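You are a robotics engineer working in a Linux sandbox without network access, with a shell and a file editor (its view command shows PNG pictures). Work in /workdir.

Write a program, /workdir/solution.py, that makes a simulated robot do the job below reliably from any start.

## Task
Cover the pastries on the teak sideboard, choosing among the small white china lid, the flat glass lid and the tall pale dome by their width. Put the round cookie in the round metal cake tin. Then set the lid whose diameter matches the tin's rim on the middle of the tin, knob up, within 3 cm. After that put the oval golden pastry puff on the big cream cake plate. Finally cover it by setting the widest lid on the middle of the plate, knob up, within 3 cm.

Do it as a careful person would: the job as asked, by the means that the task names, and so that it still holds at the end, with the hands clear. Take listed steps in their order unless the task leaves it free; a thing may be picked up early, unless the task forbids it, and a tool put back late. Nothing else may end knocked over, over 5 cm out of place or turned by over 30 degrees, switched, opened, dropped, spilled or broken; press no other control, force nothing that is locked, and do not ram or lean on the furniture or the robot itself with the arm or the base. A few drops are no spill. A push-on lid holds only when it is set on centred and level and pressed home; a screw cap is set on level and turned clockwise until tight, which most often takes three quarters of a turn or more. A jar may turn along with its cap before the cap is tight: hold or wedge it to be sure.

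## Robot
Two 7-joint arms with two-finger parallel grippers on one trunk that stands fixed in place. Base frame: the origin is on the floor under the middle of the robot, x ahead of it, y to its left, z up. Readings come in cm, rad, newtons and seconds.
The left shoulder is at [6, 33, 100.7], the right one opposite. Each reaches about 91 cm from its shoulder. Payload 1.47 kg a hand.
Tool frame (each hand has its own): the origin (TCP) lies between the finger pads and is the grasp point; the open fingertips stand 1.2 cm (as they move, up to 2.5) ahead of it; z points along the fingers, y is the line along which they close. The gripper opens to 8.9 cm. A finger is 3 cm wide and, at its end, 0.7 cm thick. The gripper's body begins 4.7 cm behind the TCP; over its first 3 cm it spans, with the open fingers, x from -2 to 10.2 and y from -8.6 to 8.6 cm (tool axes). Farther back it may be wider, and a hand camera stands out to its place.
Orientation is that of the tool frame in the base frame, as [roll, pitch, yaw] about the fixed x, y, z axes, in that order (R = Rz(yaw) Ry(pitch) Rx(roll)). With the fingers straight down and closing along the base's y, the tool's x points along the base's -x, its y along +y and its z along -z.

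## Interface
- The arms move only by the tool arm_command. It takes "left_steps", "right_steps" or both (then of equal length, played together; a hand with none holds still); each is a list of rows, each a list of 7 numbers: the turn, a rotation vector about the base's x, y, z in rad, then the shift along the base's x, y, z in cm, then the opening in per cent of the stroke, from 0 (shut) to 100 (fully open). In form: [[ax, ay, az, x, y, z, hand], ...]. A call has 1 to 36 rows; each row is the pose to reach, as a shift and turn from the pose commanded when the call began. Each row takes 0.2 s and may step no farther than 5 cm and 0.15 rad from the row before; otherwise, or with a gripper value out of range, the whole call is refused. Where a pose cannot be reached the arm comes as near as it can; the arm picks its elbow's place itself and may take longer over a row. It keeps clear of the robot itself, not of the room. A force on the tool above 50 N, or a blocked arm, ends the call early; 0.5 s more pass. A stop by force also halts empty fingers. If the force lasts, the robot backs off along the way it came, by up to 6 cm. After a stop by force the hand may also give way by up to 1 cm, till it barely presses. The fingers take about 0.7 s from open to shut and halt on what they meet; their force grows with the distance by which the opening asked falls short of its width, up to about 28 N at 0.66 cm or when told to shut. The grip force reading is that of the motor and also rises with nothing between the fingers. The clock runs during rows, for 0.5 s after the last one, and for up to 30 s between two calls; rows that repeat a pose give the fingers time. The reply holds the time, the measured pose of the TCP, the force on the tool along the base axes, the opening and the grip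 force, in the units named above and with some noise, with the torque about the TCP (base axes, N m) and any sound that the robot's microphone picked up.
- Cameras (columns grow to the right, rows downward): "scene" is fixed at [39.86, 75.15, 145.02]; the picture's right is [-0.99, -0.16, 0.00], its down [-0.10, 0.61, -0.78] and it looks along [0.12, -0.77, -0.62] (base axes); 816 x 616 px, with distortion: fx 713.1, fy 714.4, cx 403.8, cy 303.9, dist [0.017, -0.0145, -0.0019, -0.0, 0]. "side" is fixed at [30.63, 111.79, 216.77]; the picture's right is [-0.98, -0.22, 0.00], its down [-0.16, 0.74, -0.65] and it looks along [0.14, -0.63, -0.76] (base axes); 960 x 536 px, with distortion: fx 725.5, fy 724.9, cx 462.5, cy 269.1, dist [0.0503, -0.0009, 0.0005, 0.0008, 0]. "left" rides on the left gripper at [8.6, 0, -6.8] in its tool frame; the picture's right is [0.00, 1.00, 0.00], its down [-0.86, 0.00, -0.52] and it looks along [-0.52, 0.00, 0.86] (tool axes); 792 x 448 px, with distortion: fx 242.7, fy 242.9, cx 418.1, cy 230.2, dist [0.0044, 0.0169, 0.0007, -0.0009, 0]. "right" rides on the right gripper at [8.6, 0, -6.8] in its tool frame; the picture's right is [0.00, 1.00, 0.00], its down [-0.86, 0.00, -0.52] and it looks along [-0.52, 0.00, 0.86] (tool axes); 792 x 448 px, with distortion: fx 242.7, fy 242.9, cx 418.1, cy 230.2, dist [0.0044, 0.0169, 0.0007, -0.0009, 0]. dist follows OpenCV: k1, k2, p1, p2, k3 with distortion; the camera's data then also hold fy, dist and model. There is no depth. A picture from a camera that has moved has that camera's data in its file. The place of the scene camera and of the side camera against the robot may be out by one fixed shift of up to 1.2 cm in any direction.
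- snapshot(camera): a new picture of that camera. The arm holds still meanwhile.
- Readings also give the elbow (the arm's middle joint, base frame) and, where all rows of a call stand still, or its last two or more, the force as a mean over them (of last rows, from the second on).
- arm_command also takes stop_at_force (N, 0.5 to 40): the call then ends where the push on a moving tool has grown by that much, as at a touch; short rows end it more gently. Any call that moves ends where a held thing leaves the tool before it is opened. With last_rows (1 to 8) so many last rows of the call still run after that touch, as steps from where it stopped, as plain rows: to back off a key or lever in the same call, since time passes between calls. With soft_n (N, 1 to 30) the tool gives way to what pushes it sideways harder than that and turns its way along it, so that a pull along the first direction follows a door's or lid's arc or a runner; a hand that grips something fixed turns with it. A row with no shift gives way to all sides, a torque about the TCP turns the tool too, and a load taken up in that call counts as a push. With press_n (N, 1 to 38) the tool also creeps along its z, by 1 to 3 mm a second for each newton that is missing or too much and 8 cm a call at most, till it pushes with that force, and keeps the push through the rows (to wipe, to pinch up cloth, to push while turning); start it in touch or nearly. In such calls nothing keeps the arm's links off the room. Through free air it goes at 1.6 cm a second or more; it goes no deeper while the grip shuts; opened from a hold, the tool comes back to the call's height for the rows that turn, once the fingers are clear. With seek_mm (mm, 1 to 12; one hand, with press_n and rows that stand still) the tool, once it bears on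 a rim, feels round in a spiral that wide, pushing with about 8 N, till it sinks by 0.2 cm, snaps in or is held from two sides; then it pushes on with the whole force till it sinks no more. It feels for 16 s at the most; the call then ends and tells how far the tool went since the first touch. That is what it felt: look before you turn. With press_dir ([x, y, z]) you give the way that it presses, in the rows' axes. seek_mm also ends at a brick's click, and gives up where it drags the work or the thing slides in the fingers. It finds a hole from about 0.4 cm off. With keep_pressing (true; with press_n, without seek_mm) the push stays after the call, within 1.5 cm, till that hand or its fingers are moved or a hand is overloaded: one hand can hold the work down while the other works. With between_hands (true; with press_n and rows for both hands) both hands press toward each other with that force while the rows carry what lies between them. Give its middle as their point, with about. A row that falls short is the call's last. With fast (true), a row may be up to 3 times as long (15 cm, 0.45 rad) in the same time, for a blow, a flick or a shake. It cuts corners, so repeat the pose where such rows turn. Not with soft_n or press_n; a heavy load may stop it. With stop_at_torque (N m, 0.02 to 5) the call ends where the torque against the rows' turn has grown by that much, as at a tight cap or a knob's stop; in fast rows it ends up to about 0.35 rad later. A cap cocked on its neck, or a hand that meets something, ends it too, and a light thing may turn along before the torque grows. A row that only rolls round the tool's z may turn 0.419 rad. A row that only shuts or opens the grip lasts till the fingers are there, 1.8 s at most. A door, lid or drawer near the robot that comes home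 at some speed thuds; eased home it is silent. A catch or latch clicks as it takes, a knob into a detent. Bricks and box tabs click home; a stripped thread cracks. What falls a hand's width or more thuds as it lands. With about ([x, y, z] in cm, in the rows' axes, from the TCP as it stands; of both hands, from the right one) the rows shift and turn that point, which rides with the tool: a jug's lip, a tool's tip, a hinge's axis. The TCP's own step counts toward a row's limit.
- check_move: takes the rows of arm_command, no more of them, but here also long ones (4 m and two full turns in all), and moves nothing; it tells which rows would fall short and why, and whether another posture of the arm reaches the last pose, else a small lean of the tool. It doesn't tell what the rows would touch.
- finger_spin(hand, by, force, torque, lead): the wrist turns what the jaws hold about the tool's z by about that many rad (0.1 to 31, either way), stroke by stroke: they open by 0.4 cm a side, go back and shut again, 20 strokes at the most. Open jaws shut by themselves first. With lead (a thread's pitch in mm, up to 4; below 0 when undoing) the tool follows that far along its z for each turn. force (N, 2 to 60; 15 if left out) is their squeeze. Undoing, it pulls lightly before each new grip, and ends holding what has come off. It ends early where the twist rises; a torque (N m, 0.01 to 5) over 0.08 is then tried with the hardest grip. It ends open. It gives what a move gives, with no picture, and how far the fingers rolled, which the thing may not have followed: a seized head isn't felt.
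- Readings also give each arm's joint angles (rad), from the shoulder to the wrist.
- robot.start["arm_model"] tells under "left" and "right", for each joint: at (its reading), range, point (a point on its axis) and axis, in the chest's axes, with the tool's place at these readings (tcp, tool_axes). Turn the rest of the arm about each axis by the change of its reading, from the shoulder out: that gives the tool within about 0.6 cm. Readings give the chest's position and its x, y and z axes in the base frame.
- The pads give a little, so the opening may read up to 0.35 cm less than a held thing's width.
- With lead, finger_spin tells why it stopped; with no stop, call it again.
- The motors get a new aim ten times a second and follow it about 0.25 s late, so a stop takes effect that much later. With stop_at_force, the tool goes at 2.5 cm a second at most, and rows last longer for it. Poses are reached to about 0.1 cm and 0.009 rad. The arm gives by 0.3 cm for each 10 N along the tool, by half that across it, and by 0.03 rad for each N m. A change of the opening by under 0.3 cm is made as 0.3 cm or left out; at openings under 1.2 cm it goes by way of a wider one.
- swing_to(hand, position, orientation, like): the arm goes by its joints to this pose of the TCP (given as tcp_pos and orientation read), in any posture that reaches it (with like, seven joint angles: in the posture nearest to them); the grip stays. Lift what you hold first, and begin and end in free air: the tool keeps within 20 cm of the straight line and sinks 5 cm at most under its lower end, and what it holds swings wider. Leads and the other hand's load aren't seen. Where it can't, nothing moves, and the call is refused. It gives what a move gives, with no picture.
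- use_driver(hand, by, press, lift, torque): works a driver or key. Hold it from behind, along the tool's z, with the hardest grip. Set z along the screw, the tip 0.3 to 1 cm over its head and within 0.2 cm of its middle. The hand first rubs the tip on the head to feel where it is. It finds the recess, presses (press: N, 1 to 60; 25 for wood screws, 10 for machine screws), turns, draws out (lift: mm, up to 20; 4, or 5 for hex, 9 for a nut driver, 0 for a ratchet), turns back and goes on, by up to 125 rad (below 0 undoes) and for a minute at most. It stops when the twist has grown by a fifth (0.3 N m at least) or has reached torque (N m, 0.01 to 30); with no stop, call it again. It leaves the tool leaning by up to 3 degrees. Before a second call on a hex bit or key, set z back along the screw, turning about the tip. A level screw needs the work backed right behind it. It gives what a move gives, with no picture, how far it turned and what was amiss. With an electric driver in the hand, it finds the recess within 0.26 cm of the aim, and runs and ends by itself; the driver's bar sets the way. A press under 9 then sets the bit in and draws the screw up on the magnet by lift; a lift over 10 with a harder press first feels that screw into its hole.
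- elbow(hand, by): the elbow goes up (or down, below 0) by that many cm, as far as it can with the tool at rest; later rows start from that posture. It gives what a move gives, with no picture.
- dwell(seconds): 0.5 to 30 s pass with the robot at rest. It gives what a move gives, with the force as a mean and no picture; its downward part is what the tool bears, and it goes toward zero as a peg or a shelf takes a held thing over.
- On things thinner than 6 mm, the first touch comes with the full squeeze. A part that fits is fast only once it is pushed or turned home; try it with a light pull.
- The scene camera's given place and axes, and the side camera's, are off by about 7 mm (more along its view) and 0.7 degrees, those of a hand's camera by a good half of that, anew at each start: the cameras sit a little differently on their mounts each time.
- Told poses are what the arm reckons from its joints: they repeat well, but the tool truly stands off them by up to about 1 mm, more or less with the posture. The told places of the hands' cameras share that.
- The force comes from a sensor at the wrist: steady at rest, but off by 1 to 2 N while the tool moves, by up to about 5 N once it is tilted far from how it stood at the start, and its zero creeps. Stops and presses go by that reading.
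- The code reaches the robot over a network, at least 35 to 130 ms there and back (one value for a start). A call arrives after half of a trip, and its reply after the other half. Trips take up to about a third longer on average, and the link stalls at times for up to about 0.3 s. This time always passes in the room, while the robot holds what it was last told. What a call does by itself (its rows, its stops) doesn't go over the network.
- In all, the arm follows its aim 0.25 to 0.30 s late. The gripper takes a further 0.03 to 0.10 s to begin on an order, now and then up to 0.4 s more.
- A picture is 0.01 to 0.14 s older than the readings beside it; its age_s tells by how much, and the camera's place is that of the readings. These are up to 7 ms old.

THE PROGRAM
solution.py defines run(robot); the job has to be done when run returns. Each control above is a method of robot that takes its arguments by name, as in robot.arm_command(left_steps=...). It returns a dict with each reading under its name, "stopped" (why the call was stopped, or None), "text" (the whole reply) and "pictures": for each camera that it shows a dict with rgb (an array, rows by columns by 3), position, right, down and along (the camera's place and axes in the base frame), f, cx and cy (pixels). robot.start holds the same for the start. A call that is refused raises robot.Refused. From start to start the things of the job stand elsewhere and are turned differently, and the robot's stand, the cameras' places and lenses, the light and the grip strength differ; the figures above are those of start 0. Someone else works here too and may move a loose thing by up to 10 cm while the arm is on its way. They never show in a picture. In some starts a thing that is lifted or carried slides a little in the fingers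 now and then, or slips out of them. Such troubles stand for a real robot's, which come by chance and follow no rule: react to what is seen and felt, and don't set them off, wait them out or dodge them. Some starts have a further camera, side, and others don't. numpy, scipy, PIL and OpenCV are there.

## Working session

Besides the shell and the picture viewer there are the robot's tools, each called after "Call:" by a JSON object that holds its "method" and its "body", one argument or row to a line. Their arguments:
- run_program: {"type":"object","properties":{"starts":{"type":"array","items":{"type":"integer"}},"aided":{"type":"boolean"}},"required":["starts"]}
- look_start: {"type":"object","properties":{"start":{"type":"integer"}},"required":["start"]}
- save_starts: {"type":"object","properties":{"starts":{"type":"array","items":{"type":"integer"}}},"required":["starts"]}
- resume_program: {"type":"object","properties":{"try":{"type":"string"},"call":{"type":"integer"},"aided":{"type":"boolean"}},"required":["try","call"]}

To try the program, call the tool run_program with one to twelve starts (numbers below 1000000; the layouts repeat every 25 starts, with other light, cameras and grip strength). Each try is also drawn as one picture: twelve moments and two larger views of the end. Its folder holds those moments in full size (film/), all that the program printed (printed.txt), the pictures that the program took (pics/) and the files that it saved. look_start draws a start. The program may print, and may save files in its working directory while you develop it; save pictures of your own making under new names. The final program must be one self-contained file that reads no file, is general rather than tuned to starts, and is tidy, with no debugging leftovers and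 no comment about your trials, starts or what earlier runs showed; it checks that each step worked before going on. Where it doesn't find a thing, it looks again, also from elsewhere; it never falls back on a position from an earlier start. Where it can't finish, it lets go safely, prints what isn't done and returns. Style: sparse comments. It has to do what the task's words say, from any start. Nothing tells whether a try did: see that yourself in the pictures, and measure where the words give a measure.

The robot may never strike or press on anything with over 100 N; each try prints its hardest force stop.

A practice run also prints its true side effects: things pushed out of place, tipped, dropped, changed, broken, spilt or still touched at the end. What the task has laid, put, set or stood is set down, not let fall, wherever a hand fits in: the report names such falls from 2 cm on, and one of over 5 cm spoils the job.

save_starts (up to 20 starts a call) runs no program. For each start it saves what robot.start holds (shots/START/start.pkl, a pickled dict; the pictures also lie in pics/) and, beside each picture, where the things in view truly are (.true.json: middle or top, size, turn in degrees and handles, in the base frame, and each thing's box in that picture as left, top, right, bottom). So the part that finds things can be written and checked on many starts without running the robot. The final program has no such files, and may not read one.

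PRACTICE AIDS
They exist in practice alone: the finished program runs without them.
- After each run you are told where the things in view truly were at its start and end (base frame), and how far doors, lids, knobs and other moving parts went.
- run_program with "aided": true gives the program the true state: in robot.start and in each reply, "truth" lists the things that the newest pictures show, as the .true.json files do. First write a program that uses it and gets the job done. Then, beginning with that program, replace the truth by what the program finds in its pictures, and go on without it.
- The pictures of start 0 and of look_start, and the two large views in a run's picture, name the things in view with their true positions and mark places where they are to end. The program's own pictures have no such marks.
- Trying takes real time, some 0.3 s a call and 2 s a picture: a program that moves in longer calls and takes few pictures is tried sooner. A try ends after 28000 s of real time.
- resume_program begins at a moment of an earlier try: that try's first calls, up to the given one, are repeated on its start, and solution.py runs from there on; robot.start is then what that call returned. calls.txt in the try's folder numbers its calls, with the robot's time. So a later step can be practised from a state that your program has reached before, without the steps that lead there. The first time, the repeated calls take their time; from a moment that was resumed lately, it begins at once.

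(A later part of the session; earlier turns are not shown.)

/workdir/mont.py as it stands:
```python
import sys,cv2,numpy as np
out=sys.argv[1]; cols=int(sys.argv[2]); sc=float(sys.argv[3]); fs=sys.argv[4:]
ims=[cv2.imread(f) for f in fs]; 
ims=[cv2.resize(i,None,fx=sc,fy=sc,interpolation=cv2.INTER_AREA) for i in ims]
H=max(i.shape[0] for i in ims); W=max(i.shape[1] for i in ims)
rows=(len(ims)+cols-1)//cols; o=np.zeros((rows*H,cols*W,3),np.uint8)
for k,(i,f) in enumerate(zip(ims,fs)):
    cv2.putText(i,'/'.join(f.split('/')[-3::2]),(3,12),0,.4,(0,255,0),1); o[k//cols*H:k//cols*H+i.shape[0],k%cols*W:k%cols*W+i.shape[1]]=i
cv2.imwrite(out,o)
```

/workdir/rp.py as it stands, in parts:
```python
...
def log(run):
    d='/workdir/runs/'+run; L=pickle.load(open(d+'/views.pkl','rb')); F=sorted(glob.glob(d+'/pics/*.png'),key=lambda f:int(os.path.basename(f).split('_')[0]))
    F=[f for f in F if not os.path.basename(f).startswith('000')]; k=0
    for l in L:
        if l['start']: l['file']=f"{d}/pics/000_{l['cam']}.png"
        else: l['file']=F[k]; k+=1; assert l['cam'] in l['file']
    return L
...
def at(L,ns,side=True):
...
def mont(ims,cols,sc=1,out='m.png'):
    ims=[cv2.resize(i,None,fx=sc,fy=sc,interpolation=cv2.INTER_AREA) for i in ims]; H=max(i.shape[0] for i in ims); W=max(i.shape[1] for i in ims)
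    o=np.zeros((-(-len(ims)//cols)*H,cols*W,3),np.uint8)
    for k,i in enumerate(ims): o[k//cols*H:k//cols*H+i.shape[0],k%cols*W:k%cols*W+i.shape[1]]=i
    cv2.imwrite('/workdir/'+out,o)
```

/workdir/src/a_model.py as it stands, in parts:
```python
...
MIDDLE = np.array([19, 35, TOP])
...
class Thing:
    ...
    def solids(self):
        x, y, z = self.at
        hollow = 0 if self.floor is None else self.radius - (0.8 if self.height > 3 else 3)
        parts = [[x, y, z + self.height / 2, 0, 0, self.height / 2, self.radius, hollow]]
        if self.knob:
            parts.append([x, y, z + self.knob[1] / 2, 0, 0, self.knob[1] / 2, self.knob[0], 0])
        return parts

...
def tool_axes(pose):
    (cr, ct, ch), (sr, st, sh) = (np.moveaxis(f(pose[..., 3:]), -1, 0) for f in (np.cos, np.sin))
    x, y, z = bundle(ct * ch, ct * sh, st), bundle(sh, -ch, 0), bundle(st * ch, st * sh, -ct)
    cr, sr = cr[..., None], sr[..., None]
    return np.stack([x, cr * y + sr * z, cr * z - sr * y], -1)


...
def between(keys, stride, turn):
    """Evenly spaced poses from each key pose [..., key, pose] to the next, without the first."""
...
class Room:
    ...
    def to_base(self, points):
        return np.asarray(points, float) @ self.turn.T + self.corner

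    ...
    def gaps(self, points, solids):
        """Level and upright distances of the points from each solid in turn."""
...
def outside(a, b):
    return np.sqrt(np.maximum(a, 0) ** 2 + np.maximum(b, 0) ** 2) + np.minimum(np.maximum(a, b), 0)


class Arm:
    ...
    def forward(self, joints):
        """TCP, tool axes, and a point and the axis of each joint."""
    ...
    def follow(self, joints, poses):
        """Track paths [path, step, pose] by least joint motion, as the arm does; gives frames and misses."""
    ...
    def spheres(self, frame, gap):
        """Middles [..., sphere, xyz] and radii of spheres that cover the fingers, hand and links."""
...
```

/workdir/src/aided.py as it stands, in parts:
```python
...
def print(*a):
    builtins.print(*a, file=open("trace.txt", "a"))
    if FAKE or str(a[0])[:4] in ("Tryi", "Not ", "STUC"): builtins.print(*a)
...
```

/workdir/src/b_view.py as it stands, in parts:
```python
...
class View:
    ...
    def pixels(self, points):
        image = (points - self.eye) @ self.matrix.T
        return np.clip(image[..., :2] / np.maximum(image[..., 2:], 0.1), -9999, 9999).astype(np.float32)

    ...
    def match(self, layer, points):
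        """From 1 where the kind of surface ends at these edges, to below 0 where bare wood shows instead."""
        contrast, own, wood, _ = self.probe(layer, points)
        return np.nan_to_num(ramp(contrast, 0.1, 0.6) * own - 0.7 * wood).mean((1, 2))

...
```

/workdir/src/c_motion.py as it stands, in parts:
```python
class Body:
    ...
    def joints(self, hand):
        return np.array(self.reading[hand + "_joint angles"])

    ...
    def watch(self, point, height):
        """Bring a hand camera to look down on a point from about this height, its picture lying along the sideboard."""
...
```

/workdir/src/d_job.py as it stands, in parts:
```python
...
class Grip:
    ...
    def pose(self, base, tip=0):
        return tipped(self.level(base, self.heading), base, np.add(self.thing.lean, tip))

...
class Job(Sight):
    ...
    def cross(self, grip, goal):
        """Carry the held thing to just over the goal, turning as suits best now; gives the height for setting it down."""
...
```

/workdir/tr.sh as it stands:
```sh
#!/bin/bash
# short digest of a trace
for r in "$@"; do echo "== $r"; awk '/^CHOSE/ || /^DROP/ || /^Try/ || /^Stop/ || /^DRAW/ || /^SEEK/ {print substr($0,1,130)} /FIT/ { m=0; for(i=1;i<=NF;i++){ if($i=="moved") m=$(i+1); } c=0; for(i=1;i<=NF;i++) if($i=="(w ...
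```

View /workdir/m.png

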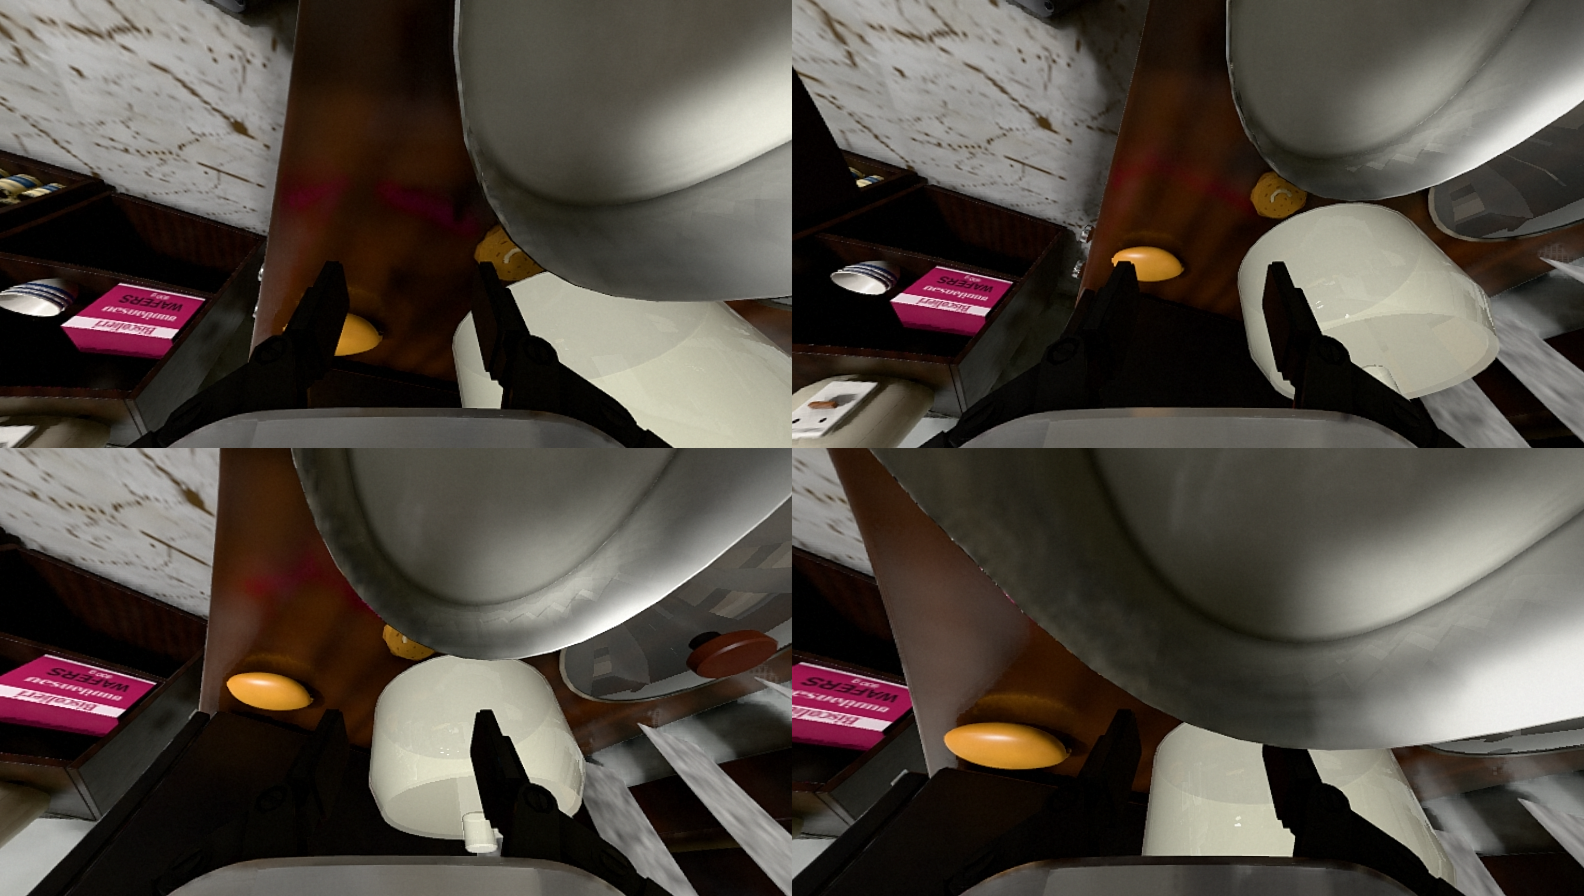

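```bash
cd /workdir; ls runs/028_start308; grep -l crash runs/*/trace.txt; grep -h crash runs/*/trace.txt | cut -c1-200; python - <<'EOF'
import glob,re
for f in sorted(glob.glob('runs/02[0-8]*/trace.txt')):
    cur=None; out=[]; prev=None
    for l in open(f):
        if l.startswith('CHOSE'): cur=l.split()[1]
        m=re.match(r'#(\d+) \S+ . n(\d+) \[(.*?)\] .*F\[(.*?)\] gap (\S+) (\S+)N(.*)',l)
        if m and cur in('cookie',):
            z=float(m[3].split()[2]); F=[float(x) for x in m[4].split(',')]
            if 'changed by' in m[7] and prev and prev>2: out.append(f"{prev}->{m[6]}N z{z} Fz{F[2]}")
            prev=float(m[6])
    print(f[5:18],out)
EOF
```

```text
calls.txt
film
film.png
pics
printed.txt
solution.py
trace.txt
views.pkl
runs/010_start48/trace.txt
runs/028_start308/trace.txt
RES heard crash
#23 43.2 l n9 [59.15  1.3  85.73] [-0.  1. 34.] F[1.0, -0.1, 2.1] gap 4.08 0.0N in row 8 (left hand): the force on the tool changed by as much as was asked; the commanded pose now li crash
021_start25/t []
024_start0/tr ['8.1->8.1N z85.61 Fz0.2']
024_start13/t ['9.3->15.4N z85.63 Fz0.4']
024_start3/tr []
025_start0/tr ['5.6->18.1N z85.66 Fz0.9']
025_start13/t ['7.9->8.4N z85.67 Fz0.8']
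025_start3/tr []
026_start302/ ['8.8->8.6N z85.69 Fz0.9']
026_start304/ ['10.7->10.4N z85.59 Fz0.5']
026_start306/ ['11.0->15.5N z85.63 Fz0.1']
026_start308/ ['8.8->18.5N z85.64 Fz0.4']
026_start310/ ['7.0->15.4N z86.04 Fz1.2']
026_start311/ ['9.2->18.4N z85.66 Fz0.3']
026_start315/ ['11.0->10.9N z85.75 Fz0.8']
026_start318/ ['9.9->15.8N z85.66 Fz0.3']
028_start109/ ['7.1->6.5N z85.75 Fz0.3']
028_start219/ ['11.1->11.2N z85.96 Fz0.7']
028_start308/ ['9.2->0.0N z85.73 Fz2.1']
028_start402/ []
028_start410/ ['4.7->5.4N z86.18 Fz-0.1']
028_start411/ ['8.3->17.4N z85.77 Fz0.6']
```

```bash
cd /workdir; ./tr.sh 028_start410 028_start219; tail -12 runs/028_start410/trace.txt | cut -c1-220
```

```text
== 028_start410
CHOSE cookie r60
#15 close 4.91 8.4N
#18 39.8 r n18 [ 34.89 -43.29  93.31] [  -0.   25. -161.] F[0.2, -0.1, -0.2] gap 4.52 0.1N in row 7 (right hand): the held thing left the tool; the commanded pose is now 
Trying again: the cookie slipped out
   FIT cookie v2 #22 0.94 (was 0.00) [ 28.34 -42.99  83.  ] yaw 0 lean [0. 0.] moved 10.2 err 0.1 tilt 0 cpu 0.2
CHOSE cookie r62
#34 close 4.89 6.1N
CHOSE glass lid r288!
CHOSE glass lid r33
#54 close 3.51 28.2N
#55 close 3.51 27.9N
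#56 close 3.51 28.1N
CHOSE glass lid r6
#72 close 3.49 27.7N
CHOSE puff r73!
CHOSE puff r91!
#92 close 6.59 3.9N
#94 close 6.57 4.8N
#96 close 6.52 5.9N
#98 close 6.48 5.8N
#99 165.6 r n10 [ 28.76 -45.38  87.32] [   9.   37. -165.] F[0.0, 0.1, 0.0] gap 6.2 0.0N in row 10 (right hand): the held thing left the tool; the commanded pose is now t
Trying again: the puff slipped out
CHOSE puff r63!
#116 close 4.44 3.7N
#118 close 4.35 6.1N
#124 close 4.35 5.5N
CHOSE dome r1
#138 close 2.52 27.7N
#150 242.6 r n8 [ 46.69 -26.87 110.2 ] [  0.  34. -62.] F[0.2, 0.1, 0.1] gap 4.56 0.0N in row 8 (right hand): the arm was blocked; the commanded pose is now the measured 
Stopped: stopped in row 8 (right hand): the arm was blocked; the commanded pose is now the measured one. Not done: the last check 
== 028_start219
CHOSE cookie l33
#16 close 5.0 10.9N
CHOSE glass lid l39
#36 close 3.57 28.5N
CHOSE puff l22
   FIT puff v2 #55 0.95 (was 0.00) [ 69.36 -19.72  83.  ] yaw 101 lean [0. 0.] moved 7.4 err 0.4 tilt 0 cpu 0.4
CHOSE puff l48!
CHOSE puff l47!
#65 close 6.55 11.8N
#66 107.5 l n2 [ 69.14 -19.3   86.62] [-3. 48.  5.] F[0.7, 0.0, 0.4] gap 6.51 0.9N in row 2 (left hand): the held thing left the tool; the commanded pose is now the measu
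Trying again: the puff slipped out
CHOSE puff l47!
CHOSE puff r51!
#83 close 6.32 3.6N
#85 close 6.24 6.2N
#87 close 6.24 6.2N
CHOSE puff l22!
#105 close 3.63 2.6N
#107 close 3.57 6.0N
#110 187.3 l n22 [70.28 13.9  95.1 ] [-11. -12.  95.] F[-0.3, 0.0, 0.3] gap 3.32 0.0N in row 16 (left hand): the held thing left the tool; the commanded pose is now the m
Trying again: the puff slipped out
   FIT puff v2 #114 1.11 (was 0.00) [75.5  18.22 84.1 ] yaw 52 lean [0. 0.] moved 10.2 err 0.3 tilt 180 cpu 0.4
CHOSE puff l15
#124 close 3.67 2.9N
#126 close 3.59 5.8N
CHOSE dome r11
#147 close 2.52 28.0N
#140 226.2 r n8 [ 40.39 -58.    99.23] [  -0.   52. -122.] F[0.4, -0.3, -1.7] gap 2.52 27.8N  
#141 231.4 r n22 [ 66.04 -22.95 102.91] [  0.  52. -84.] F[0.4, 0.0, -1.4] gap 2.52 27.6N  
   FIT plate v2 #143 0.58 (was 0.57) [ 66.05 -23.53  83.  ] yaw 0 lean [0. 0.] moved 0.1 err 0.3 tilt 0 cpu 0.2
#144 233.9 r n7 [ 65.99 -22.97  99.55] [  0.  52. -84.] F[0.4, -0.3, -1.6] gap 2.52 27.9N  
#145 236.3 r n10 [ 65.97 -22.95  97.73] [  0.  52. -84.] F[0.0, 0.0, -0.7] gap 2.52 28.1N in row 9 (right hand): the force on the tool changed by as much as was asked; the commanded pose now l 
#146 237.6 r n1 [ 65.97 -22.94  97.74] [  0.  52. -84.] F[0.4, -0.5, 0.1] gap 4.56 0.0N  
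#147 238.8 r n3 [ 65.55 -19.12 105.76] [  0.  52. -84.] F[0.2, -0.3, -0.4] gap 4.56 0.2N  
   FIT dome v2 #149 0.86 (was 0.85) [ 66.04 -23.63  84.1 ] yaw 0 lean [0. 0.] moved 0.0 err 0.2 tilt 1 cpu 0.5
   FIT china lid v2 #149 0.66 (was 0.66) [70.3  -3.72 83.  ] yaw 0 lean [0. 0.] moved 0.2 err 0.4 tilt 0 cpu 0.2
   FIT glass lid v2 #149 0.78 (was 0.78) [ 45.64 -38.27  89.  ] yaw 0 lean [0. 0.] moved 0.1 err 0.2 tilt 0 cpu 0.0
#150 242.6 r n8 [ 46.69 -26.87 110.2 ] [  0.  34. -62.] F[0.2, 0.1, 0.1] gap 4.56 0.0N in row 8 (right hand): the arm was blocked; the commanded pose is now the measured one 
Stopped: stopped in row 8 (right hand): the arm was blocked; the commanded pose is now the measured one. Not done: the last check of both lids.
```

```bash
cd /workdir; python - <<'EOF'
import glob,re
for f in sorted(glob.glob('runs/02[4-8]*/trace.txt')):
    cur=None; out=[]; prev=None
    for l in open(f):
        if l.startswith('CHOSE'): cur=l.split()[1]
        m=re.match(r'#(\d+) \S+ . n(\d+) \[(.*?)\] \[(.*?)\] F\[(.*?)\] gap (\S+) (\S+)N(.*)',l)
        if m and cur in('cookie','puff'):
            z=float(m[3].split()[2]); F=[float(x) for x in m[5].split(',')]
            if 'changed by' in m[8] and prev and prev[0]>2: out.append(f"{cur} {prev[0]}->{m[7]}N gap {prev[1]}->{m[6]} z{z} tilt {m[4].split()[1]} {m[8][:10]}")
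            prev=float(m[7]),m[6]
    print(f[5:18],*out,sep=' | ')
EOF
sed -n '/^#15 /,/^#25 /p' runs/028_start411/trace.txt | grep '^#' | cut -c1-200
```

```text
024_start0/tr | cookie 8.1->8.1N gap 4.92->4.92 z85.61 tilt 1.  in row 9  | puff 6.3->2.0N gap 3.89->3.63 z87.01 tilt -14.  in row 9 
024_start13/t | cookie 9.3->15.4N gap 4.96->4.96 z85.63 tilt 0.  in row 8  | puff 6.0->5.9N gap 3.6->3.6 z86.89 tilt 35.  in row 9 
024_start3/tr
025_start0/tr | cookie 5.6->18.1N gap 4.83->4.83 z85.66 tilt 2.  in row 8  | puff 5.0->3.6N gap 3.96->3.96 z86.82 tilt -13.  in row 9 
025_start13/t | cookie 7.9->8.4N gap 4.93->4.93 z85.67 tilt 2.  in row 9  | puff 6.4->5.9N gap 3.6->3.6 z86.86 tilt 35.  in row 10
025_start3/tr
026_start302/ | cookie 8.8->8.6N gap 4.96->4.96 z85.69 tilt -4.  in row 9  | puff 5.6->6.3N gap 6.59->6.59 z85.93 tilt 35.  in row 8  | puff 5.0->4.7N gap 3.58->3.58 z86.85 tilt 12.  in row 10
026_start304/ | cookie 10.7->10.4N gap 5.01->5.01 z85.59 tilt 3.  in row 9  | puff 6.2->6.0N gap 3.6->3.6 z87.16 tilt 24.  in row 9 
026_start306/ | cookie 11.0->15.5N gap 4.96->4.96 z85.63 tilt -2.  in row 8  | puff 6.9->7.5N gap 3.36->3.36 z86.92 tilt 28.  in row 10
026_start308/ | cookie 8.8->18.5N gap 4.99->4.99 z85.64 tilt 1.  in row 8 
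026_start310/ | cookie 7.0->15.4N gap 4.84->4.84 z86.04 tilt 26.  in row 8  | puff 4.9->5.4N gap 6.63->6.63 z86.92 tilt 41.  in row 9 
026_start311/ | cookie 9.2->18.4N gap 4.99->4.99 z85.66 tilt -3.  in row 9  | puff 7.8->7.5N gap 6.55->6.55 z85.82 tilt -21.  in row 8  | puff 5.5->5.7N gap 3.6->3.6 z86.96 tilt 13.  in row 10
026_start315/ | cookie 11.0->10.9N gap 4.97->4.97 z85.75 tilt 9.  in row 9  | puff 6.2->6.5N gap 3.6->3.6 z86.41 tilt 31.  in row 8  | puff 5.1->5.1N gap 3.64->3.64 z86.95 tilt 18.  in row 9 
026_start318/ | cookie 9.9->15.8N gap 4.97->4.97 z85.66 tilt 1.  in row 9  | puff 6.7->6.4N gap 6.45->6.45 z85.95 tilt -6.  in row 8  | puff 7.7->7.8N gap 3.56->3.56 z86.7 tilt 7.  in row 10
028_start109/ | cookie 7.1->6.5N gap 4.88->4.88 z85.75 tilt 5.  in row 9  | puff 5.7->6.4N gap 3.59->3.59 z87.1 tilt 23.  in row 9 
028_start219/ | cookie 11.1->11.2N gap 5.0->5.0 z85.96 tilt 17.  in row 9  | puff 6.5->6.2N gap 6.24->6.24 z85.87 tilt 51.  in row 8  | puff 6.3->5.9N gap 3.59->3.59 z87.07 tilt 6.  in row 9 
028_start308/ | cookie 9.2->0.0N gap 4.99->4.08 z85.73 tilt 1.  in row 8  | puff 5.2->5.1N gap 6.65->6.65 z85.88 tilt -24.  in row 8  | puff 5.1->5.4N gap 3.6->3.6 z87.13 tilt 4.  in row 8 
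028_start402/
028_start410/ | cookie 4.7->5.4N gap 4.84->4.84 z86.18 tilt 26.  in row 8  | puff 5.5->5.8N gap 4.35->4.35 z87.08 tilt 25.  in row 10
028_start411/ | cookie 8.3->17.4N gap 4.97->4.97 z85.77 tilt -4.  in row 9  | puff 5.7->5.3N gap 6.55->6.59 z85.7 tilt -23.  in row 8  | puff 5.2->5.7N gap 3.64->3.64 z86.8 tilt 7.  in row 9 
#15 31.4 l n1 [62.97 -9.69 85.47] [ -0.  -4. 127.] F[-0.2, -0.8, 2.0] gap 5.0 0.2N  
#16 32.4 l n1 [62.96 -9.65 85.49] [ -0.  -4. 127.] F[-0.3, -1.1, 2.7] gap 4.97 7.9N  
#17 33.4 l n2 [63.02 -9.65 86.22] [ -0.  -4. 128.] F[-0.2, 0.0, -0.1] gap 4.97 8.4N  
#18 35.0 l n5 [ 62.95 -10.26  88.01] [ -0.  -4. 127.] F[0.1, 0.0, 0.0] gap 4.97 8.3N  
#19 37.9 l n11 [63.88  4.64 92.95] [  0.  -4. 127.] F[0.0, -0.1, 0.3] gap 4.97 7.6N  
#22 41.2 l n11 [63.94  4.64 87.47] [  0.  -4. 127.] F[0.0, 0.0, 0.1] gap 4.97 8.3N  
#23 43.6 l n10 [63.98  4.63 85.77] [  0.  -4. 127.] F[0.2, 0.2, 0.6] gap 4.97 17.4N in row 9 (left hand): the force on the tool changed by as much as was asked; the commanded pose now li 
#24 44.6 l n1 [63.98  4.63 85.76] [  0.  -4. 127.] F[0.1, 0.0, 0.2] gap 5.9 0.2N  
#25 46.0 l n3 [63.71  4.9  95.78] [ -0.  -4. 127.] F[0.0, 0.0, 0.2] gap 5.9 0.1N  
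```

```bash
cd /workdir; python - <<EOF
from rp import *
import glob
print(sorted(glob.glob('runs/028_start410/film/*')))
L=log('028_start410')
print(L[-1]['reading']['right_joint angles'],L[-1]['reading']['right_elbow'])
EOF
python mont.py m.png 2 0.9 $(ls runs/028_start410/film/* | tail -4)
```

```text
['runs/028_start410/film/00_0s.png', 'runs/028_start410/film/01_26s.png', 'runs/028_start410/film/02_42s.png', 'runs/028_start410/film/03_54s.png', 'runs/028_start410/film/04_76s.png', 'runs/028_start410/film/05_95s.png', 'runs/028_start410/film/06_113s.png', 'runs/028_start410/film/07_130s.png', 'runs/028_start410/film/08_154s.png', 'runs/028_start410/film/09_185s.png', 'runs/028_start410/film/10_214s.png', 'runs/028_start410/film/11_243s.png']
[-2.149, -0.974, 2.075, 0.915, -0.093, 1.676, 1.623] [23.88, -13.99, 115.11]
```

```bash
cd /workdir; python mont.py m.png 2 0.9 runs/028_start410/film/10_214s.png runs/028_start410/film/11_243s.png
```

```text
(no output)
```

View /workdir/m.png

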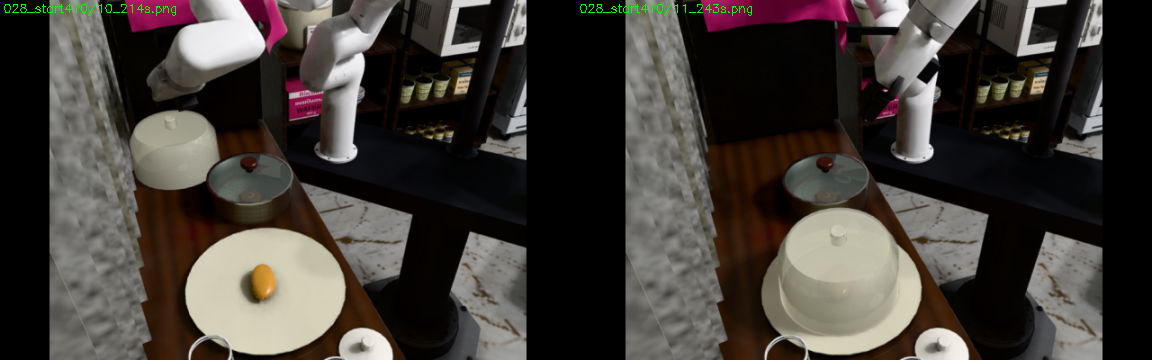

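```bash
cd /workdir; python - <<EOF
import cv2
im=cv2.imread('runs/028_start410/film.png'); print(im.shape)
H=im.shape[0]
cv2.imwrite('m.png',im[H//2:])
EOF
grep -n '^#' runs/028_start410/trace.txt | grep -n ' l n' | cut -c1-200; grep ROOM runs/028_start410/trace.txt | cut -c1-100
```

```text
(1000, 1280, 3)
1:8:#1 6.9 l n12 [ 26.5   35.17 113.05] [   0.    2. -160.] F[0.2, -0.1, 0.3] gap 8.88 0.1N  
ROOM [ 14.24 -50.65   0.  ] -44.9 {'scene': array([ 0.73, -0.66, -0.31]), 'right': array([-0.15,  0.
```

View /workdir/m.png

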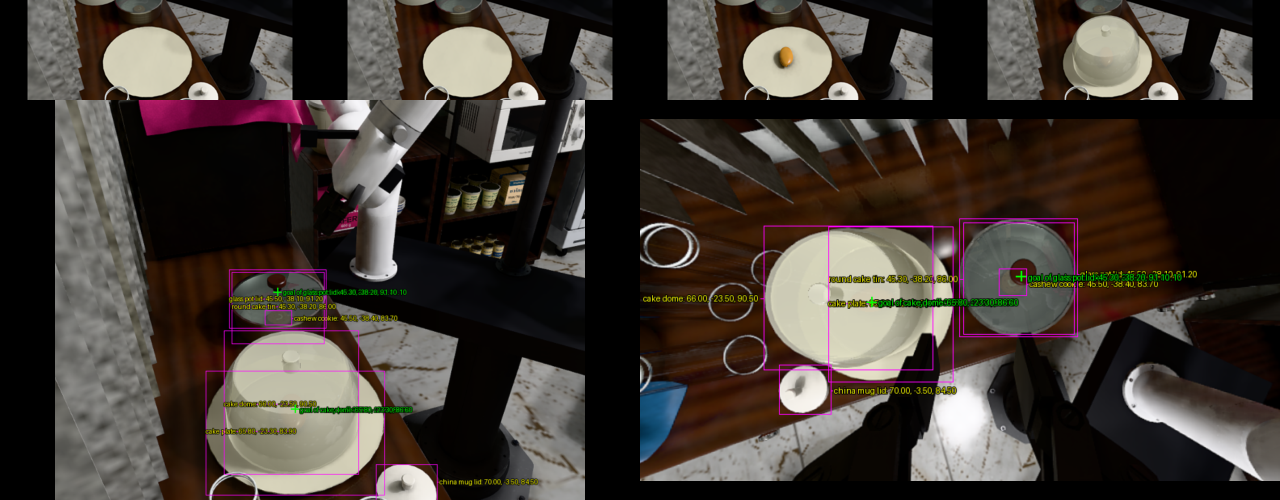

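```bash
cd /workdir; cp solution.py /tmp/dev_sol.py; cat > solution.py <<'EOF'
def run(robot):
    for k in ("right_joint angles", "right_elbow", "right_tcp_pos", "right_orientation"):
        print(k, robot.start[k])
EOF
tail -4 runs/028_start410/calls.txt
python - <<EOF
from rp import *
L=log('028_start410')
for l in L:
    if l['cam']=='right': print(l['n'],l['reading']['right_joint angles'],l['reading']['right_elbow'],l['reading']['right_tcp_pos'])
EOF
```

```text
147 238.8 s arm_command
148 238.9 s snapshot
149 239.0 s snapshot
150 242.6 s arm_command
0 [-1.173, -0.372, 0.475, 1.806, 0.168, 1.669, 2.433] [5.8, -26.31, 129.7] [37.71, -51.95, 115.92]
3 [-0.555, -0.51, 0.555, 2.114, 0.0, 1.227, 0.84] [-1.4, -25.19, 128.5] [46.48, -32.57, 111.29]
5 [-1.304, -0.478, 0.848, 2.367, 0.162, 1.503, 2.625] [7.1, -21.88, 128.29] [30.71, -44.5, 95.16]
8 [-1.281, -0.449, 0.899, 2.546, 0.194, 1.304, 2.655] [7.19, -22.52, 128.49] [28.9, -43.53, 88.52]
12 [-1.295, -0.391, 0.939, 2.606, 0.183, 1.199, 2.686] [7.78, -23.91, 129.0] [28.4, -43.41, 85.57]
21 [-1.196, -0.372, 0.895, 2.073, 0.016, 1.644, 2.428] [7.01, -24.51, 129.19] [36.84, -42.57, 102.91]
24 [-1.309, -0.415, 0.883, 2.325, 0.154, 1.522, 2.717] [7.58, -23.5, 128.91] [31.71, -43.74, 95.08]
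27 [-1.269, -0.428, 0.899, 2.539, 0.188, 1.326, 2.709] [7.2, -23.0, 128.69] [28.76, -42.86, 88.47]
31 [-1.276, -0.389, 0.925, 2.608, 0.192, 1.216, 2.731] [7.59, -23.89, 128.99] [28.12, -42.83, 85.59]
38 [-1.094, -0.147, 1.129, 2.231, -0.295, 1.168, 2.122] [9.3, -29.0, 130.01] [45.49, -38.57, 93.29]
44 [-1.089, -0.145, 1.169, 2.149, -0.283, 1.258, 2.136] [9.31, -28.79, 130.0] [46.24, -36.57, 95.75]
47 [-1.471, -0.367, 1.054, 2.552, -0.995, -0.133, 1.307] [9.69, -24.48, 129.01] [54.46, -47.37, 96.2]
50 [-2.199, -0.585, 1.705, 2.436, -0.82, -0.408, 1.295] [20.11, -22.52, 124.7] [58.42, -50.48, 90.57]
52 [-2.325, -0.66, 1.822, 2.389, -0.778, -0.463, 1.304] [22.71, -22.6, 123.09] [59.55, -51.16, 88.31]
62 [-1.943, -0.595, 1.845, 2.002, -0.377, 0.785, 1.597] [17.1, -18.41, 124.21] [60.74, -43.34, 96.53]
65 [-2.016, -0.585, 1.911, 1.948, -0.333, 0.766, 1.529] [18.1, -19.22, 124.19] [62.75, -42.56, 96.44]
68 [-2.084, -0.634, 1.946, 2.082, -0.354, 0.571, 1.576] [19.48, -18.89, 123.19] [61.12, -45.74, 90.74]
70 [-2.168, -0.695, 2.004, 2.075, -0.325, 0.503, 1.571] [21.39, -18.81, 121.82] [61.73, -47.15, 88.23]
76 [-0.763, -0.543, 0.942, 2.546, -0.506, 0.826, 1.705] [-0.1, -21.32, 127.41] [45.26, -37.62, 96.89]
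82 [-0.623, -0.627, 0.867, 2.443, -0.398, 1.023, 1.599] [-3.41, -21.31, 126.41] [44.08, -34.13, 102.64]
85 [-1.461, -0.337, 1.009, 2.318, -0.127, 1.529, 2.658] [9.62, -25.52, 129.3] [27.97, -49.93, 94.86]
88 [-1.428, -0.379, 0.96, 2.552, -0.115, 1.323, 2.646] [9.1, -24.39, 128.99] [23.58, -50.0, 88.81]
90 [-1.466, -0.354, 1.002, 2.621, -0.129, 1.223, 2.679] [9.6, -25.09, 129.19] [22.43, -50.05, 86.06]
102 [-1.213, -0.463, 1.012, 2.337, -0.093, 1.52, 2.508] [6.51, -21.49, 128.2] [31.37, -43.87, 96.33]
105 [-1.36, -0.414, 0.974, 2.295, 0.051, 1.463, 2.78] [8.31, -23.18, 128.7] [33.11, -45.93, 95.58]
108 [-1.332, -0.466, 0.976, 2.529, 0.101, 1.271, 2.754] [7.69, -21.7, 128.21] [29.32, -45.66, 89.1]
110 [-1.349, -0.433, 1.004, 2.597, 0.099, 1.168, 2.782] [8.18, -22.5, 128.5] [28.55, -45.89, 86.32]
122 [-2.316, -0.93, 2.25, 1.197, 0.248, 1.433, 2.201] [26.3, -17.09, 115.61] [66.12, -23.04, 89.62]
128 [-2.381, -0.951, 2.227, 0.915, 0.264, 1.667, 2.196] [27.5, -18.3, 115.1] [66.56, -20.83, 96.58]
131 [-2.053, -0.468, 1.684, 1.906, -0.435, 1.384, 1.866] [17.01, -23.19, 126.6] [44.86, -56.91, 104.35]
134 [-2.094, -0.475, 1.698, 2.066, -0.459, 1.211, 1.927] [17.51, -23.5, 126.49] [42.66, -59.56, 98.85]
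136 [-2.15, -0.48, 1.733, 2.11, -0.464, 1.145, 1.951] [18.19, -23.89, 126.28] [41.88, -60.82, 96.66]
142 [-2.105, -0.909, 2.086, 1.15, -0.145, 1.504, 1.656] [22.5, -14.09, 116.69] [66.04, -22.95, 102.91]
148 [-2.149, -0.974, 2.075, 0.915, -0.093, 1.676, 1.623] [23.88, -13.99, 115.11] [65.55, -19.12, 105.76]
```

Call:
{"method": "resume_program", "body": {
  "try": "028_start410",
  "call": 150
}}

```text
start 410: the program ran to its end; ended at 243 s after 0 calls; force stops 0; side effects: big oven is still touched; pink towel is still touched; picture: runs/029_start410/film.png
truly, at the start (base frame, cm): cashew cookie middle [28.6, -43.6, 83.4], turned 121.0 degrees; round cake tin middle [45.3, -38.2, 86.0], turned -135.0 degrees; glass pot lid middle [60.1, -51.6, 85.2], turned -135.0 degrees; curry puff middle [22.4, -50.3, 84.3], turned 108.0 degrees; cake plate middle [65.8, -23.3, 83.9], turned -135.0 degrees; cake dome middle [41.6, -61.3, 89.5], turned -135.0 degrees; back blind slat middle [55.8, -67.2, 145.5], turned to 0.0 degrees (shut -2.0, open 70.0); back blind slat middle [50.4, -72.6, 145.5], turned to 0.0 degrees (shut -2.0, open 70.0); back blind slat middle [61.2, -61.8, 145.5], turned to 0.0 degrees (shut -2.0, open 70.0); back blind slat middle [45.0, -78.0, 145.5], turned to 0.0 degrees (shut -2.0, open 70.0); back blind slat middle [66.6, -56.4, 145.5], turned to 0.0 degrees (shut -2.0, open 70.0); china mug lid middle [70.0, -3.5, 84.5], turned -135.0 degrees; back blind slat middle [39.6, -83.4, 145.5], turned to 0.0 degrees (shut -2.0, open 70.0)
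truly, at the end (base frame, cm): cashew cookie middle [45.5, -38.4, 83.7], turned 11.0 degrees; round cake tin middle [45.3, -38.2, 86.0], turned -135.0 degrees; glass pot lid middle [45.5, -38.1, 91.2], turned -176.0 degrees; curry puff middle [66.2, -23.5, 85.1], turned -148.0 degrees; cake plate middle [65.8, -23.3, 83.9], turned -135.0 degrees; cake dome middle [66.0, -23.5, 90.5], turned -96.0 degrees; china mug lid middle [70.0, -3.5, 84.5], turned -135.0 degrees
truly, parts that move: back blind slat turns from -2 (shut) to 70 (open) degrees: 0 at the start, 0 to 0 on the way, 0 at the end; back blind slat turns from -2 (shut) to 70 (open) degrees: 0 at the start, 0 to 0 on the way, 0 at the end; back blind slat turns from -2 (shut) to 70 (open) degrees: 0 at the start, 0 to 0 on the way, 0 at the end; back blind slat turns from -2 (shut) to 70 (open) degrees: 0 at the start, 0 to 0 on the way, 0 at the end; back blind slat turns from -2 (shut) to 70 (open) degrees: 0 at the start, 0 to 0 on the way, 0 at the end; back blind slat turns from -2 (shut) to 70 (open) degrees: 0 at the start, 0 to 0 on the way, 0 at the end; big black oven door turns from 0 (shut) to 88 (open) degrees: 0 at the start, 0 to 0 on the way, 0 at the end; teak sideboard eighth door turns from 0 (shut) to 100 (open) degrees: 0 at the start, 0 to 0 on the way, 0 at the end
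right_joint angles [-1.478, 0.565, 2.272, 2.03, -0.976, 1.745, 1.962]
right_elbow [11.21, -45.42, 127.3]
right_tcp_pos [46.69, -26.86, 110.2]
right_orientation [-3.137, -0.601, -1.087]
```

```bash
cd /workdir; python - <<EOF
from rp import *
L=log('028_start410')
S,V,G=at(L,[148,149]); S.hand='right'; S.asked['right']=4.56
def go(hand,keys,**k):
    print(hand,keys); here=S.pose(hand); arm=S.arms[hand]
    for name,P in (('coarse',between(np.vstack([here,keys]),9,.5)),('fine',between(np.vstack([here,keys]),3.5,.13))):
        fr,miss=arm.follow(S.joints(hand),P[None]); mid,rad=arm.spheres(fr,4.5)
        clear=np.stack([(outside(*g)-rad).min(-1) for g in S.room.gaps(mid,S.solids())],-1)[0]
        print(name)
        for i in range(len(P)): print(P[i],'elbow',fr[2][0,i,3],clear[i].min().round(1),clear[i].argmin(),miss[0,i].round(2))
S.go=go
S.watch(S.room.to_base(MIDDLE),38)
arm=S.arms['right']; q=np.array([[-1.478, 0.565, 2.272, 2.03, -0.976, 1.745, 1.962]]); fr=arm.forward(q); mid,rad=arm.spheres(fr,4.5)
print(fr[2][0,3]); 
for i,g in enumerate(S.room.gaps(mid,S.solids())): c=(outside(*g)-rad)[0]; print(i,c.min().round(1),c.argmin(),len(c))
EOF
```

```text
right [[ 58.76 -21.55 107.11   0.     0.81  -1.35]
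 [ 52.27 -24.42 108.22   0.     0.76  -1.08]
 [ 45.74 -26.84 109.48   0.     0.61  -1.09]]
coarse
[ 58.76 -21.55 107.11   0.     0.81  -1.35] elbow [ 13.69 -15.87 123.78] 8.1 3 0.0
[ 52.27 -24.42 108.22   0.     0.76  -1.08] elbow [  9.08 -27.42 129.76] 8.1 3 3.0
[ 45.74 -26.84 109.48   0.     0.61  -1.09] elbow [  2.82 -22.43 128.33] 8.1 3 4.55
fine
[ 63.29 -19.93 106.21   0.     0.87  -1.42] elbow [ 19.89 -13.6  118.47] 7.0 17 0.03
[ 61.02 -20.74 106.66   0.     0.84  -1.39] elbow [ 16.57 -14.29 121.27] 7.5 17 0.02
[ 58.76 -21.55 107.11   0.     0.81  -1.35] elbow [ 13.69 -15.81 123.74] 8.1 3 0.02
[ 56.6  -22.51 107.48   0.     0.79  -1.26] elbow [ 10.52 -18.81 126.46] 8.1 3 0.0
[ 54.43 -23.47 107.85   0.     0.78  -1.17] elbow [  8.34 -23.73 128.87] 8.1 3 0.02
[ 52.27 -24.42 108.22   0.     0.76  -1.08] elbow [  4.84 -25.28 129.41] 8.1 3 0.0
[ 50.09 -25.23 108.64   0.     0.71  -1.08] elbow [  2.14 -24.5  128.95] 8.1 3 0.0
[ 47.91 -26.04 109.06   0.     0.66  -1.09] elbow [ -0.2  -24.2  128.44] 8.1 3 0.0
[ 45.74 -26.84 109.48   0.     0.61  -1.09] elbow [ -2.3  -24.17 127.88] 8.1 3 0.0
[ 11.15 -45.41 127.25]
0 25.6 20 42
1 -0.6 36 42
2 -0.2 36 42
3 -1.1 41 42
4 -1.6 36 42
5 35.8 5 42
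6 35.1 5 42
7 40.4 26 42
8 24.6 11 42
9 25.1 1 42
10 18.6 11 42
11 23.2 1 42
12 35.0 1 42
13 36.5 1 42
14 18.0 11 42
15 16.3 11 42
16 14.6 1 42
17 18.8 1 42
```

```bash
cd /workdir; cat > /tmp/t1.py <<EOF
from rp import *
L=log('028_start410')
S,V,G=at(L,[148,149]); arm=S.arms['right']; here=S.pose('right')
keys=np.array([[ 58.76,-21.55,107.11,0.,0.81,-1.35],[ 52.27,-24.42,108.22,0.,0.76,-1.08],[ 45.74,-26.84,109.48,0.,0.61,-1.09]])
def follow(q,P,W=np.ones(7),damp=0.5):
    q=q.copy(); out=[]
    for p in P:
        for _ in range(10):
            tcp,tool,pts,ax=(x[0] for x in arm.forward(q[None]))
            e=np.r_[p[:3]-tcp,25*Rotation.from_matrix(tool_axes(p)@tool.T).as_rotvec()]
            J=np.c_[np.cross(ax,tcp-pts),25*ax]*W[:,None]
            q+=W*(J@np.linalg.solve(J.T@J+damp*np.eye(6),e))
        out.append(np.r_[q,pts[3]])
    return np.array(out)
for st in (3.5,0.5):
    o=follow(S.joints('right'),between(np.vstack([here,keys]),st,st/27)); print(o[::max(1,len(o)//12)]); print(o[-1]);print()
EOF
python - < /tmp/t1.py
```

```text
[[ -1.99  -0.84   2.03   1.18  -0.14   1.55   1.63  19.89 -13.59 118.46]
 [ -1.86  -0.73   1.98   1.37  -0.19   1.47   1.63  16.62 -14.26 121.22]
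 [ -1.73  -0.61   1.92   1.53  -0.24   1.41   1.65  13.76 -15.75 123.66]
 [ -1.54  -0.46   1.82   1.71  -0.36   1.33   1.66  10.56 -18.72 126.4 ]
 [ -1.24  -0.27   1.63   1.86  -0.53   1.3    1.71   8.33 -23.65 128.85]
 [ -0.81  -0.32   1.18   2.    -0.5    1.2    1.61   4.51 -24.44 129.16]
 [ -0.68  -0.4    1.02   2.06  -0.39   1.19   1.53   2.01 -24.02 128.79]
 [ -0.6   -0.47   0.9    2.11  -0.3    1.2    1.45  -0.27 -23.81 128.3 ]
 [ -0.53  -0.54   0.8    2.15  -0.23   1.22   1.37  -2.34 -23.81 127.75]]
[ -0.53  -0.54   0.8    2.15  -0.23   1.22   1.37  -2.34 -23.81 127.75]

[[ -2.12  -0.94   2.07   0.98  -0.1    1.65   1.62  22.99 -13.83 115.83]
 [ -2.02  -0.87   2.04   1.13  -0.13   1.57   1.63  20.61 -13.58 117.86]
 [ -1.94  -0.79   2.01   1.26  -0.16   1.52   1.63  18.53 -13.77 119.63]
 [ -1.86  -0.72   1.99   1.37  -0.19   1.47   1.63  16.63 -14.28 121.24]
 [ -1.79  -0.66   1.95   1.47  -0.22   1.43   1.64  14.87 -15.09 122.74]
 [ -1.7   -0.58   1.91   1.57  -0.27   1.39   1.65  13.08 -16.27 124.26]
 [ -1.58  -0.49   1.85   1.67  -0.34   1.34   1.66  11.17 -18.06 125.91]
 [ -1.44  -0.39   1.76   1.77  -0.42   1.31   1.68   9.54 -20.45 127.44]
 [ -1.24  -0.27   1.63   1.86  -0.53   1.3    1.71   8.33 -23.65 128.85]
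 [ -0.9   -0.22   1.31   1.94  -0.58   1.27   1.7    6.73 -25.75 129.55]
 [ -0.76  -0.32   1.13   2.01  -0.49   1.21   1.61   4.13 -24.7  129.21]
 [ -0.69  -0.37   1.04   2.05  -0.42   1.2    1.55   2.56 -24.29 128.94]
 [ -0.64  -0.42   0.96   2.08  -0.36   1.2    1.5    1.11 -24.04 128.65]
 [ -0.59  -0.47   0.89   2.11  -0.31   1.2    1.45  -0.24 -23.92 128.34]
 [ -0.55  -0.51   0.83   2.14  -0.26   1.21   1.41  -1.51 -23.88 128.01]]
[ -0.52  -0.53   0.79   2.15  -0.23   1.22   1.38  -2.32 -23.9  127.78]
```

```bash
cd /workdir; sed -n '/^#105 /,/^#135 /p' runs/028_start219/trace.txt | grep -v 'FIT [^p]' | grep -v 'FIT plate' | cut -c1-190; python - <<EOF
from rp import *
L=log('028_start219')
ims=[]
for l in L:
    if l['cam']=='left' and 94<l['n']<135:
        S,V,G=at(L,[l['n']]); t=l['truth'].get('curry puff')
        p=V[0].pixels(np.array(t['centre'],float)).astype(int); im=cv2.imread(l['file']); im=cv2.copyMakeBorder(im,100,100,100,100,0)
        c=im[p[1]+40:p[1]+160,p[0]+40:p[0]+160]
        if c.shape[:2]==(120,120):
            c=cv2.resize(c,None,fx=3,fy=3,interpolation=cv2.INTER_CUBIC); cv2.putText(c,f"{l['n']} tilt {t['tilt']}",(3,15),0,.5,(0,255,0)); ims.append(c)
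mont(ims,4)
print(t)
EOF
```

```text
#105 178.4 l n1 [ 62.06 -17.2   86.34] [-11. -12. 101.] F[0.0, 0.2, 0.6] gap 3.63 2.6N  
#106 179.4 l n1 [ 62.07 -17.2   86.33] [-11. -12. 101.] F[0.1, 0.3, 0.4] gap 4.51 0.1N  
#107 180.5 l n1 [ 62.09 -17.23  86.36] [-11. -12. 101.] F[0.1, 0.2, 0.8] gap 3.57 6.0N  
#108 181.8 l n3 [ 62.22 -17.13  87.34] [-11. -12. 100.] F[0.0, 0.6, -0.3] gap 3.57 5.7N  
#109 183.4 l n5 [ 63.18 -16.74  88.87] [-11. -12. 101.] F[0.5, 0.1, -0.2] gap 3.57 6.0N  
#110 187.3 l n22 [70.28 13.9  95.1 ] [-11. -12.  95.] F[-0.3, 0.0, 0.3] gap 3.32 0.0N in row 16 (left hand): the held thing left the tool; the commanded pose is now the measured one 
Trying again: the puff slipped out
#111 188.3 l n1 [70.28 13.86 95.11] [-11. -12.  95.] F[0.1, 0.0, 0.4] gap 4.81 0.0N  
#112 189.6 l n3 [ 69.23  14.92 104.83] [-11. -12.  95.] F[-0.1, 0.1, 0.2] gap 4.81 0.1N  
   FIT puff v2 #114 1.11 (was 0.00) [75.5  18.22 84.1 ] yaw 52 lean [0. 0.] moved 10.2 err 0.3 tilt 180 cpu 0.4
PLAN puff left cost 17.3 hd 52 tilt -1 roll -8 swing 2 shy 0.0 short 0.1 aside [ 0.08 -0.1 ] span 3.8 skew -0 V [-4.8  5.  -4.6  4.8] H [-0.  0.  0.  1.  1.  1.  2.  2.  2.  2.] cpu 0.31
PLAN puff right cost 241.3 hd 37 tilt 57 roll -0 swing 22 shy 0.0 short 1.1 aside [0.07 3.26] span 4.1 skew -15 V [-4.8  5.  -4.6  4.8] H [-0.  0.  0.  1.  1.  1.  2.  2.  2.  2.] cpu 0.35
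PLAN    binds s9:-0.5@1/b19 s10:-0.1@1/b11 s13:-0.5@2/b19 miss 0.03 @ 2 of 18
PLAN puff left cost 15.5 hd 52 tilt 6 roll -5 swing -2 shy 0.0 short 0.1 aside [-0.41  0.01] span 3.8 skew 0 V [-4.8  5.  -4.6  4.8] H [-0.  0.  0.  1.  1.  1.  2.  2.  2.  2.] cpu 0.94
CHOSE puff l15
#115 195.0 l n8 [74.15 17.89 97.  ] [-4.  6. 52.] F[0.4, 0.4, 0.2] gap 5.4 0.0N  
   FIT puff v1 #117 0.77 (was 0.75) [75.53 18.19 84.1 ] yaw 54 lean [0. 0.] moved 0.0 err 0.4 tilt 180 cpu 0.0
#118 200.0 l n3 [75.05 18.13 90.1 ] [-4.  6. 52.] F[0.0, 0.2, 0.7] gap 5.44 0.1N  
   FIT puff v1 #119 0.76 (was 0.75) [75.58 18.23 84.1 ] yaw 53 lean [0. 0.] moved 0.1 err 0.4 tilt 180 cpu 0.0
#120 202.2 l n7 [75.42 18.26 87.01] [-5.  6. 52.] F[0.2, 0.2, 0.6] gap 5.44 0.0N  
   FIT puff v1 #122 0.77 (was 0.73) [75.65 18.27 84.1 ] yaw 54 lean [0. 0.] moved 0.1 err 0.5 tilt 180 cpu 0.0
#123 204.9 l n1 [75.42 18.25 87.04] [-5.  6. 52.] F[0.1, 0.2, 0.4] gap 3.84 0.0N  
#124 206.2 l n1 [75.43 18.25 87.05] [-5.  6. 52.] F[0.2, 0.1, 0.7] gap 3.67 2.9N  
#125 207.3 l n1 [75.42 18.26 87.04] [-5.  6. 52.] F[0.1, 0.2, 0.4] gap 4.51 0.1N  
#126 208.4 l n1 [75.43 18.25 87.06] [-5.  6. 52.] F[0.1, 0.2, 0.7] gap 3.59 5.8N  
#127 209.7 l n3 [75.35 18.14 88.06] [-4.  6. 52.] F[0.3, 0.1, -0.3] gap 3.59 5.7N  
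#128 211.9 l n8 [70.39 23.63 89.58] [-4.  6. 52.] F[0.3, 0.1, -0.2] gap 3.59 6.0N  
#129 214.7 l n10 [73.15 24.9  89.38] [-4.  6. 52.] F[0.0, -0.4, -0.2] gap 3.59 6.2N  
#132 216.1 l n2 [73.15 24.87 88.85] [-4.  6. 52.] F[0.0, 0.2, 0.2] gap 3.59 6.3N  
#133 218.5 l n10 [73.12 24.89 87.07] [-4.  6. 52.] F[-0.2, 0.0, 0.8] gap 3.59 5.9N in row 9 (left hand): the force on the tool changed by as much as was asked; the commanded pose now li 
#134 219.5 l n1 [73.12 24.89 87.06] [-4.  6. 52.] F[-0.1, 0.0, 0.1] gap 4.83 0.1N  
#135 220.8 l n3 [72.49 24.74 96.97] [-5.  6. 52.] F[0.2, 0.0, -0.2] gap 4.83 0.1N  
{'name': 'curry puff', 'centre': [73.2, 24.6, 87.4], 'size': [6.8, 3.8, 2.5], 'yaw': 51.0, 'tilt': 179, 'foot_top_z': [86.1, 88.7]}
```

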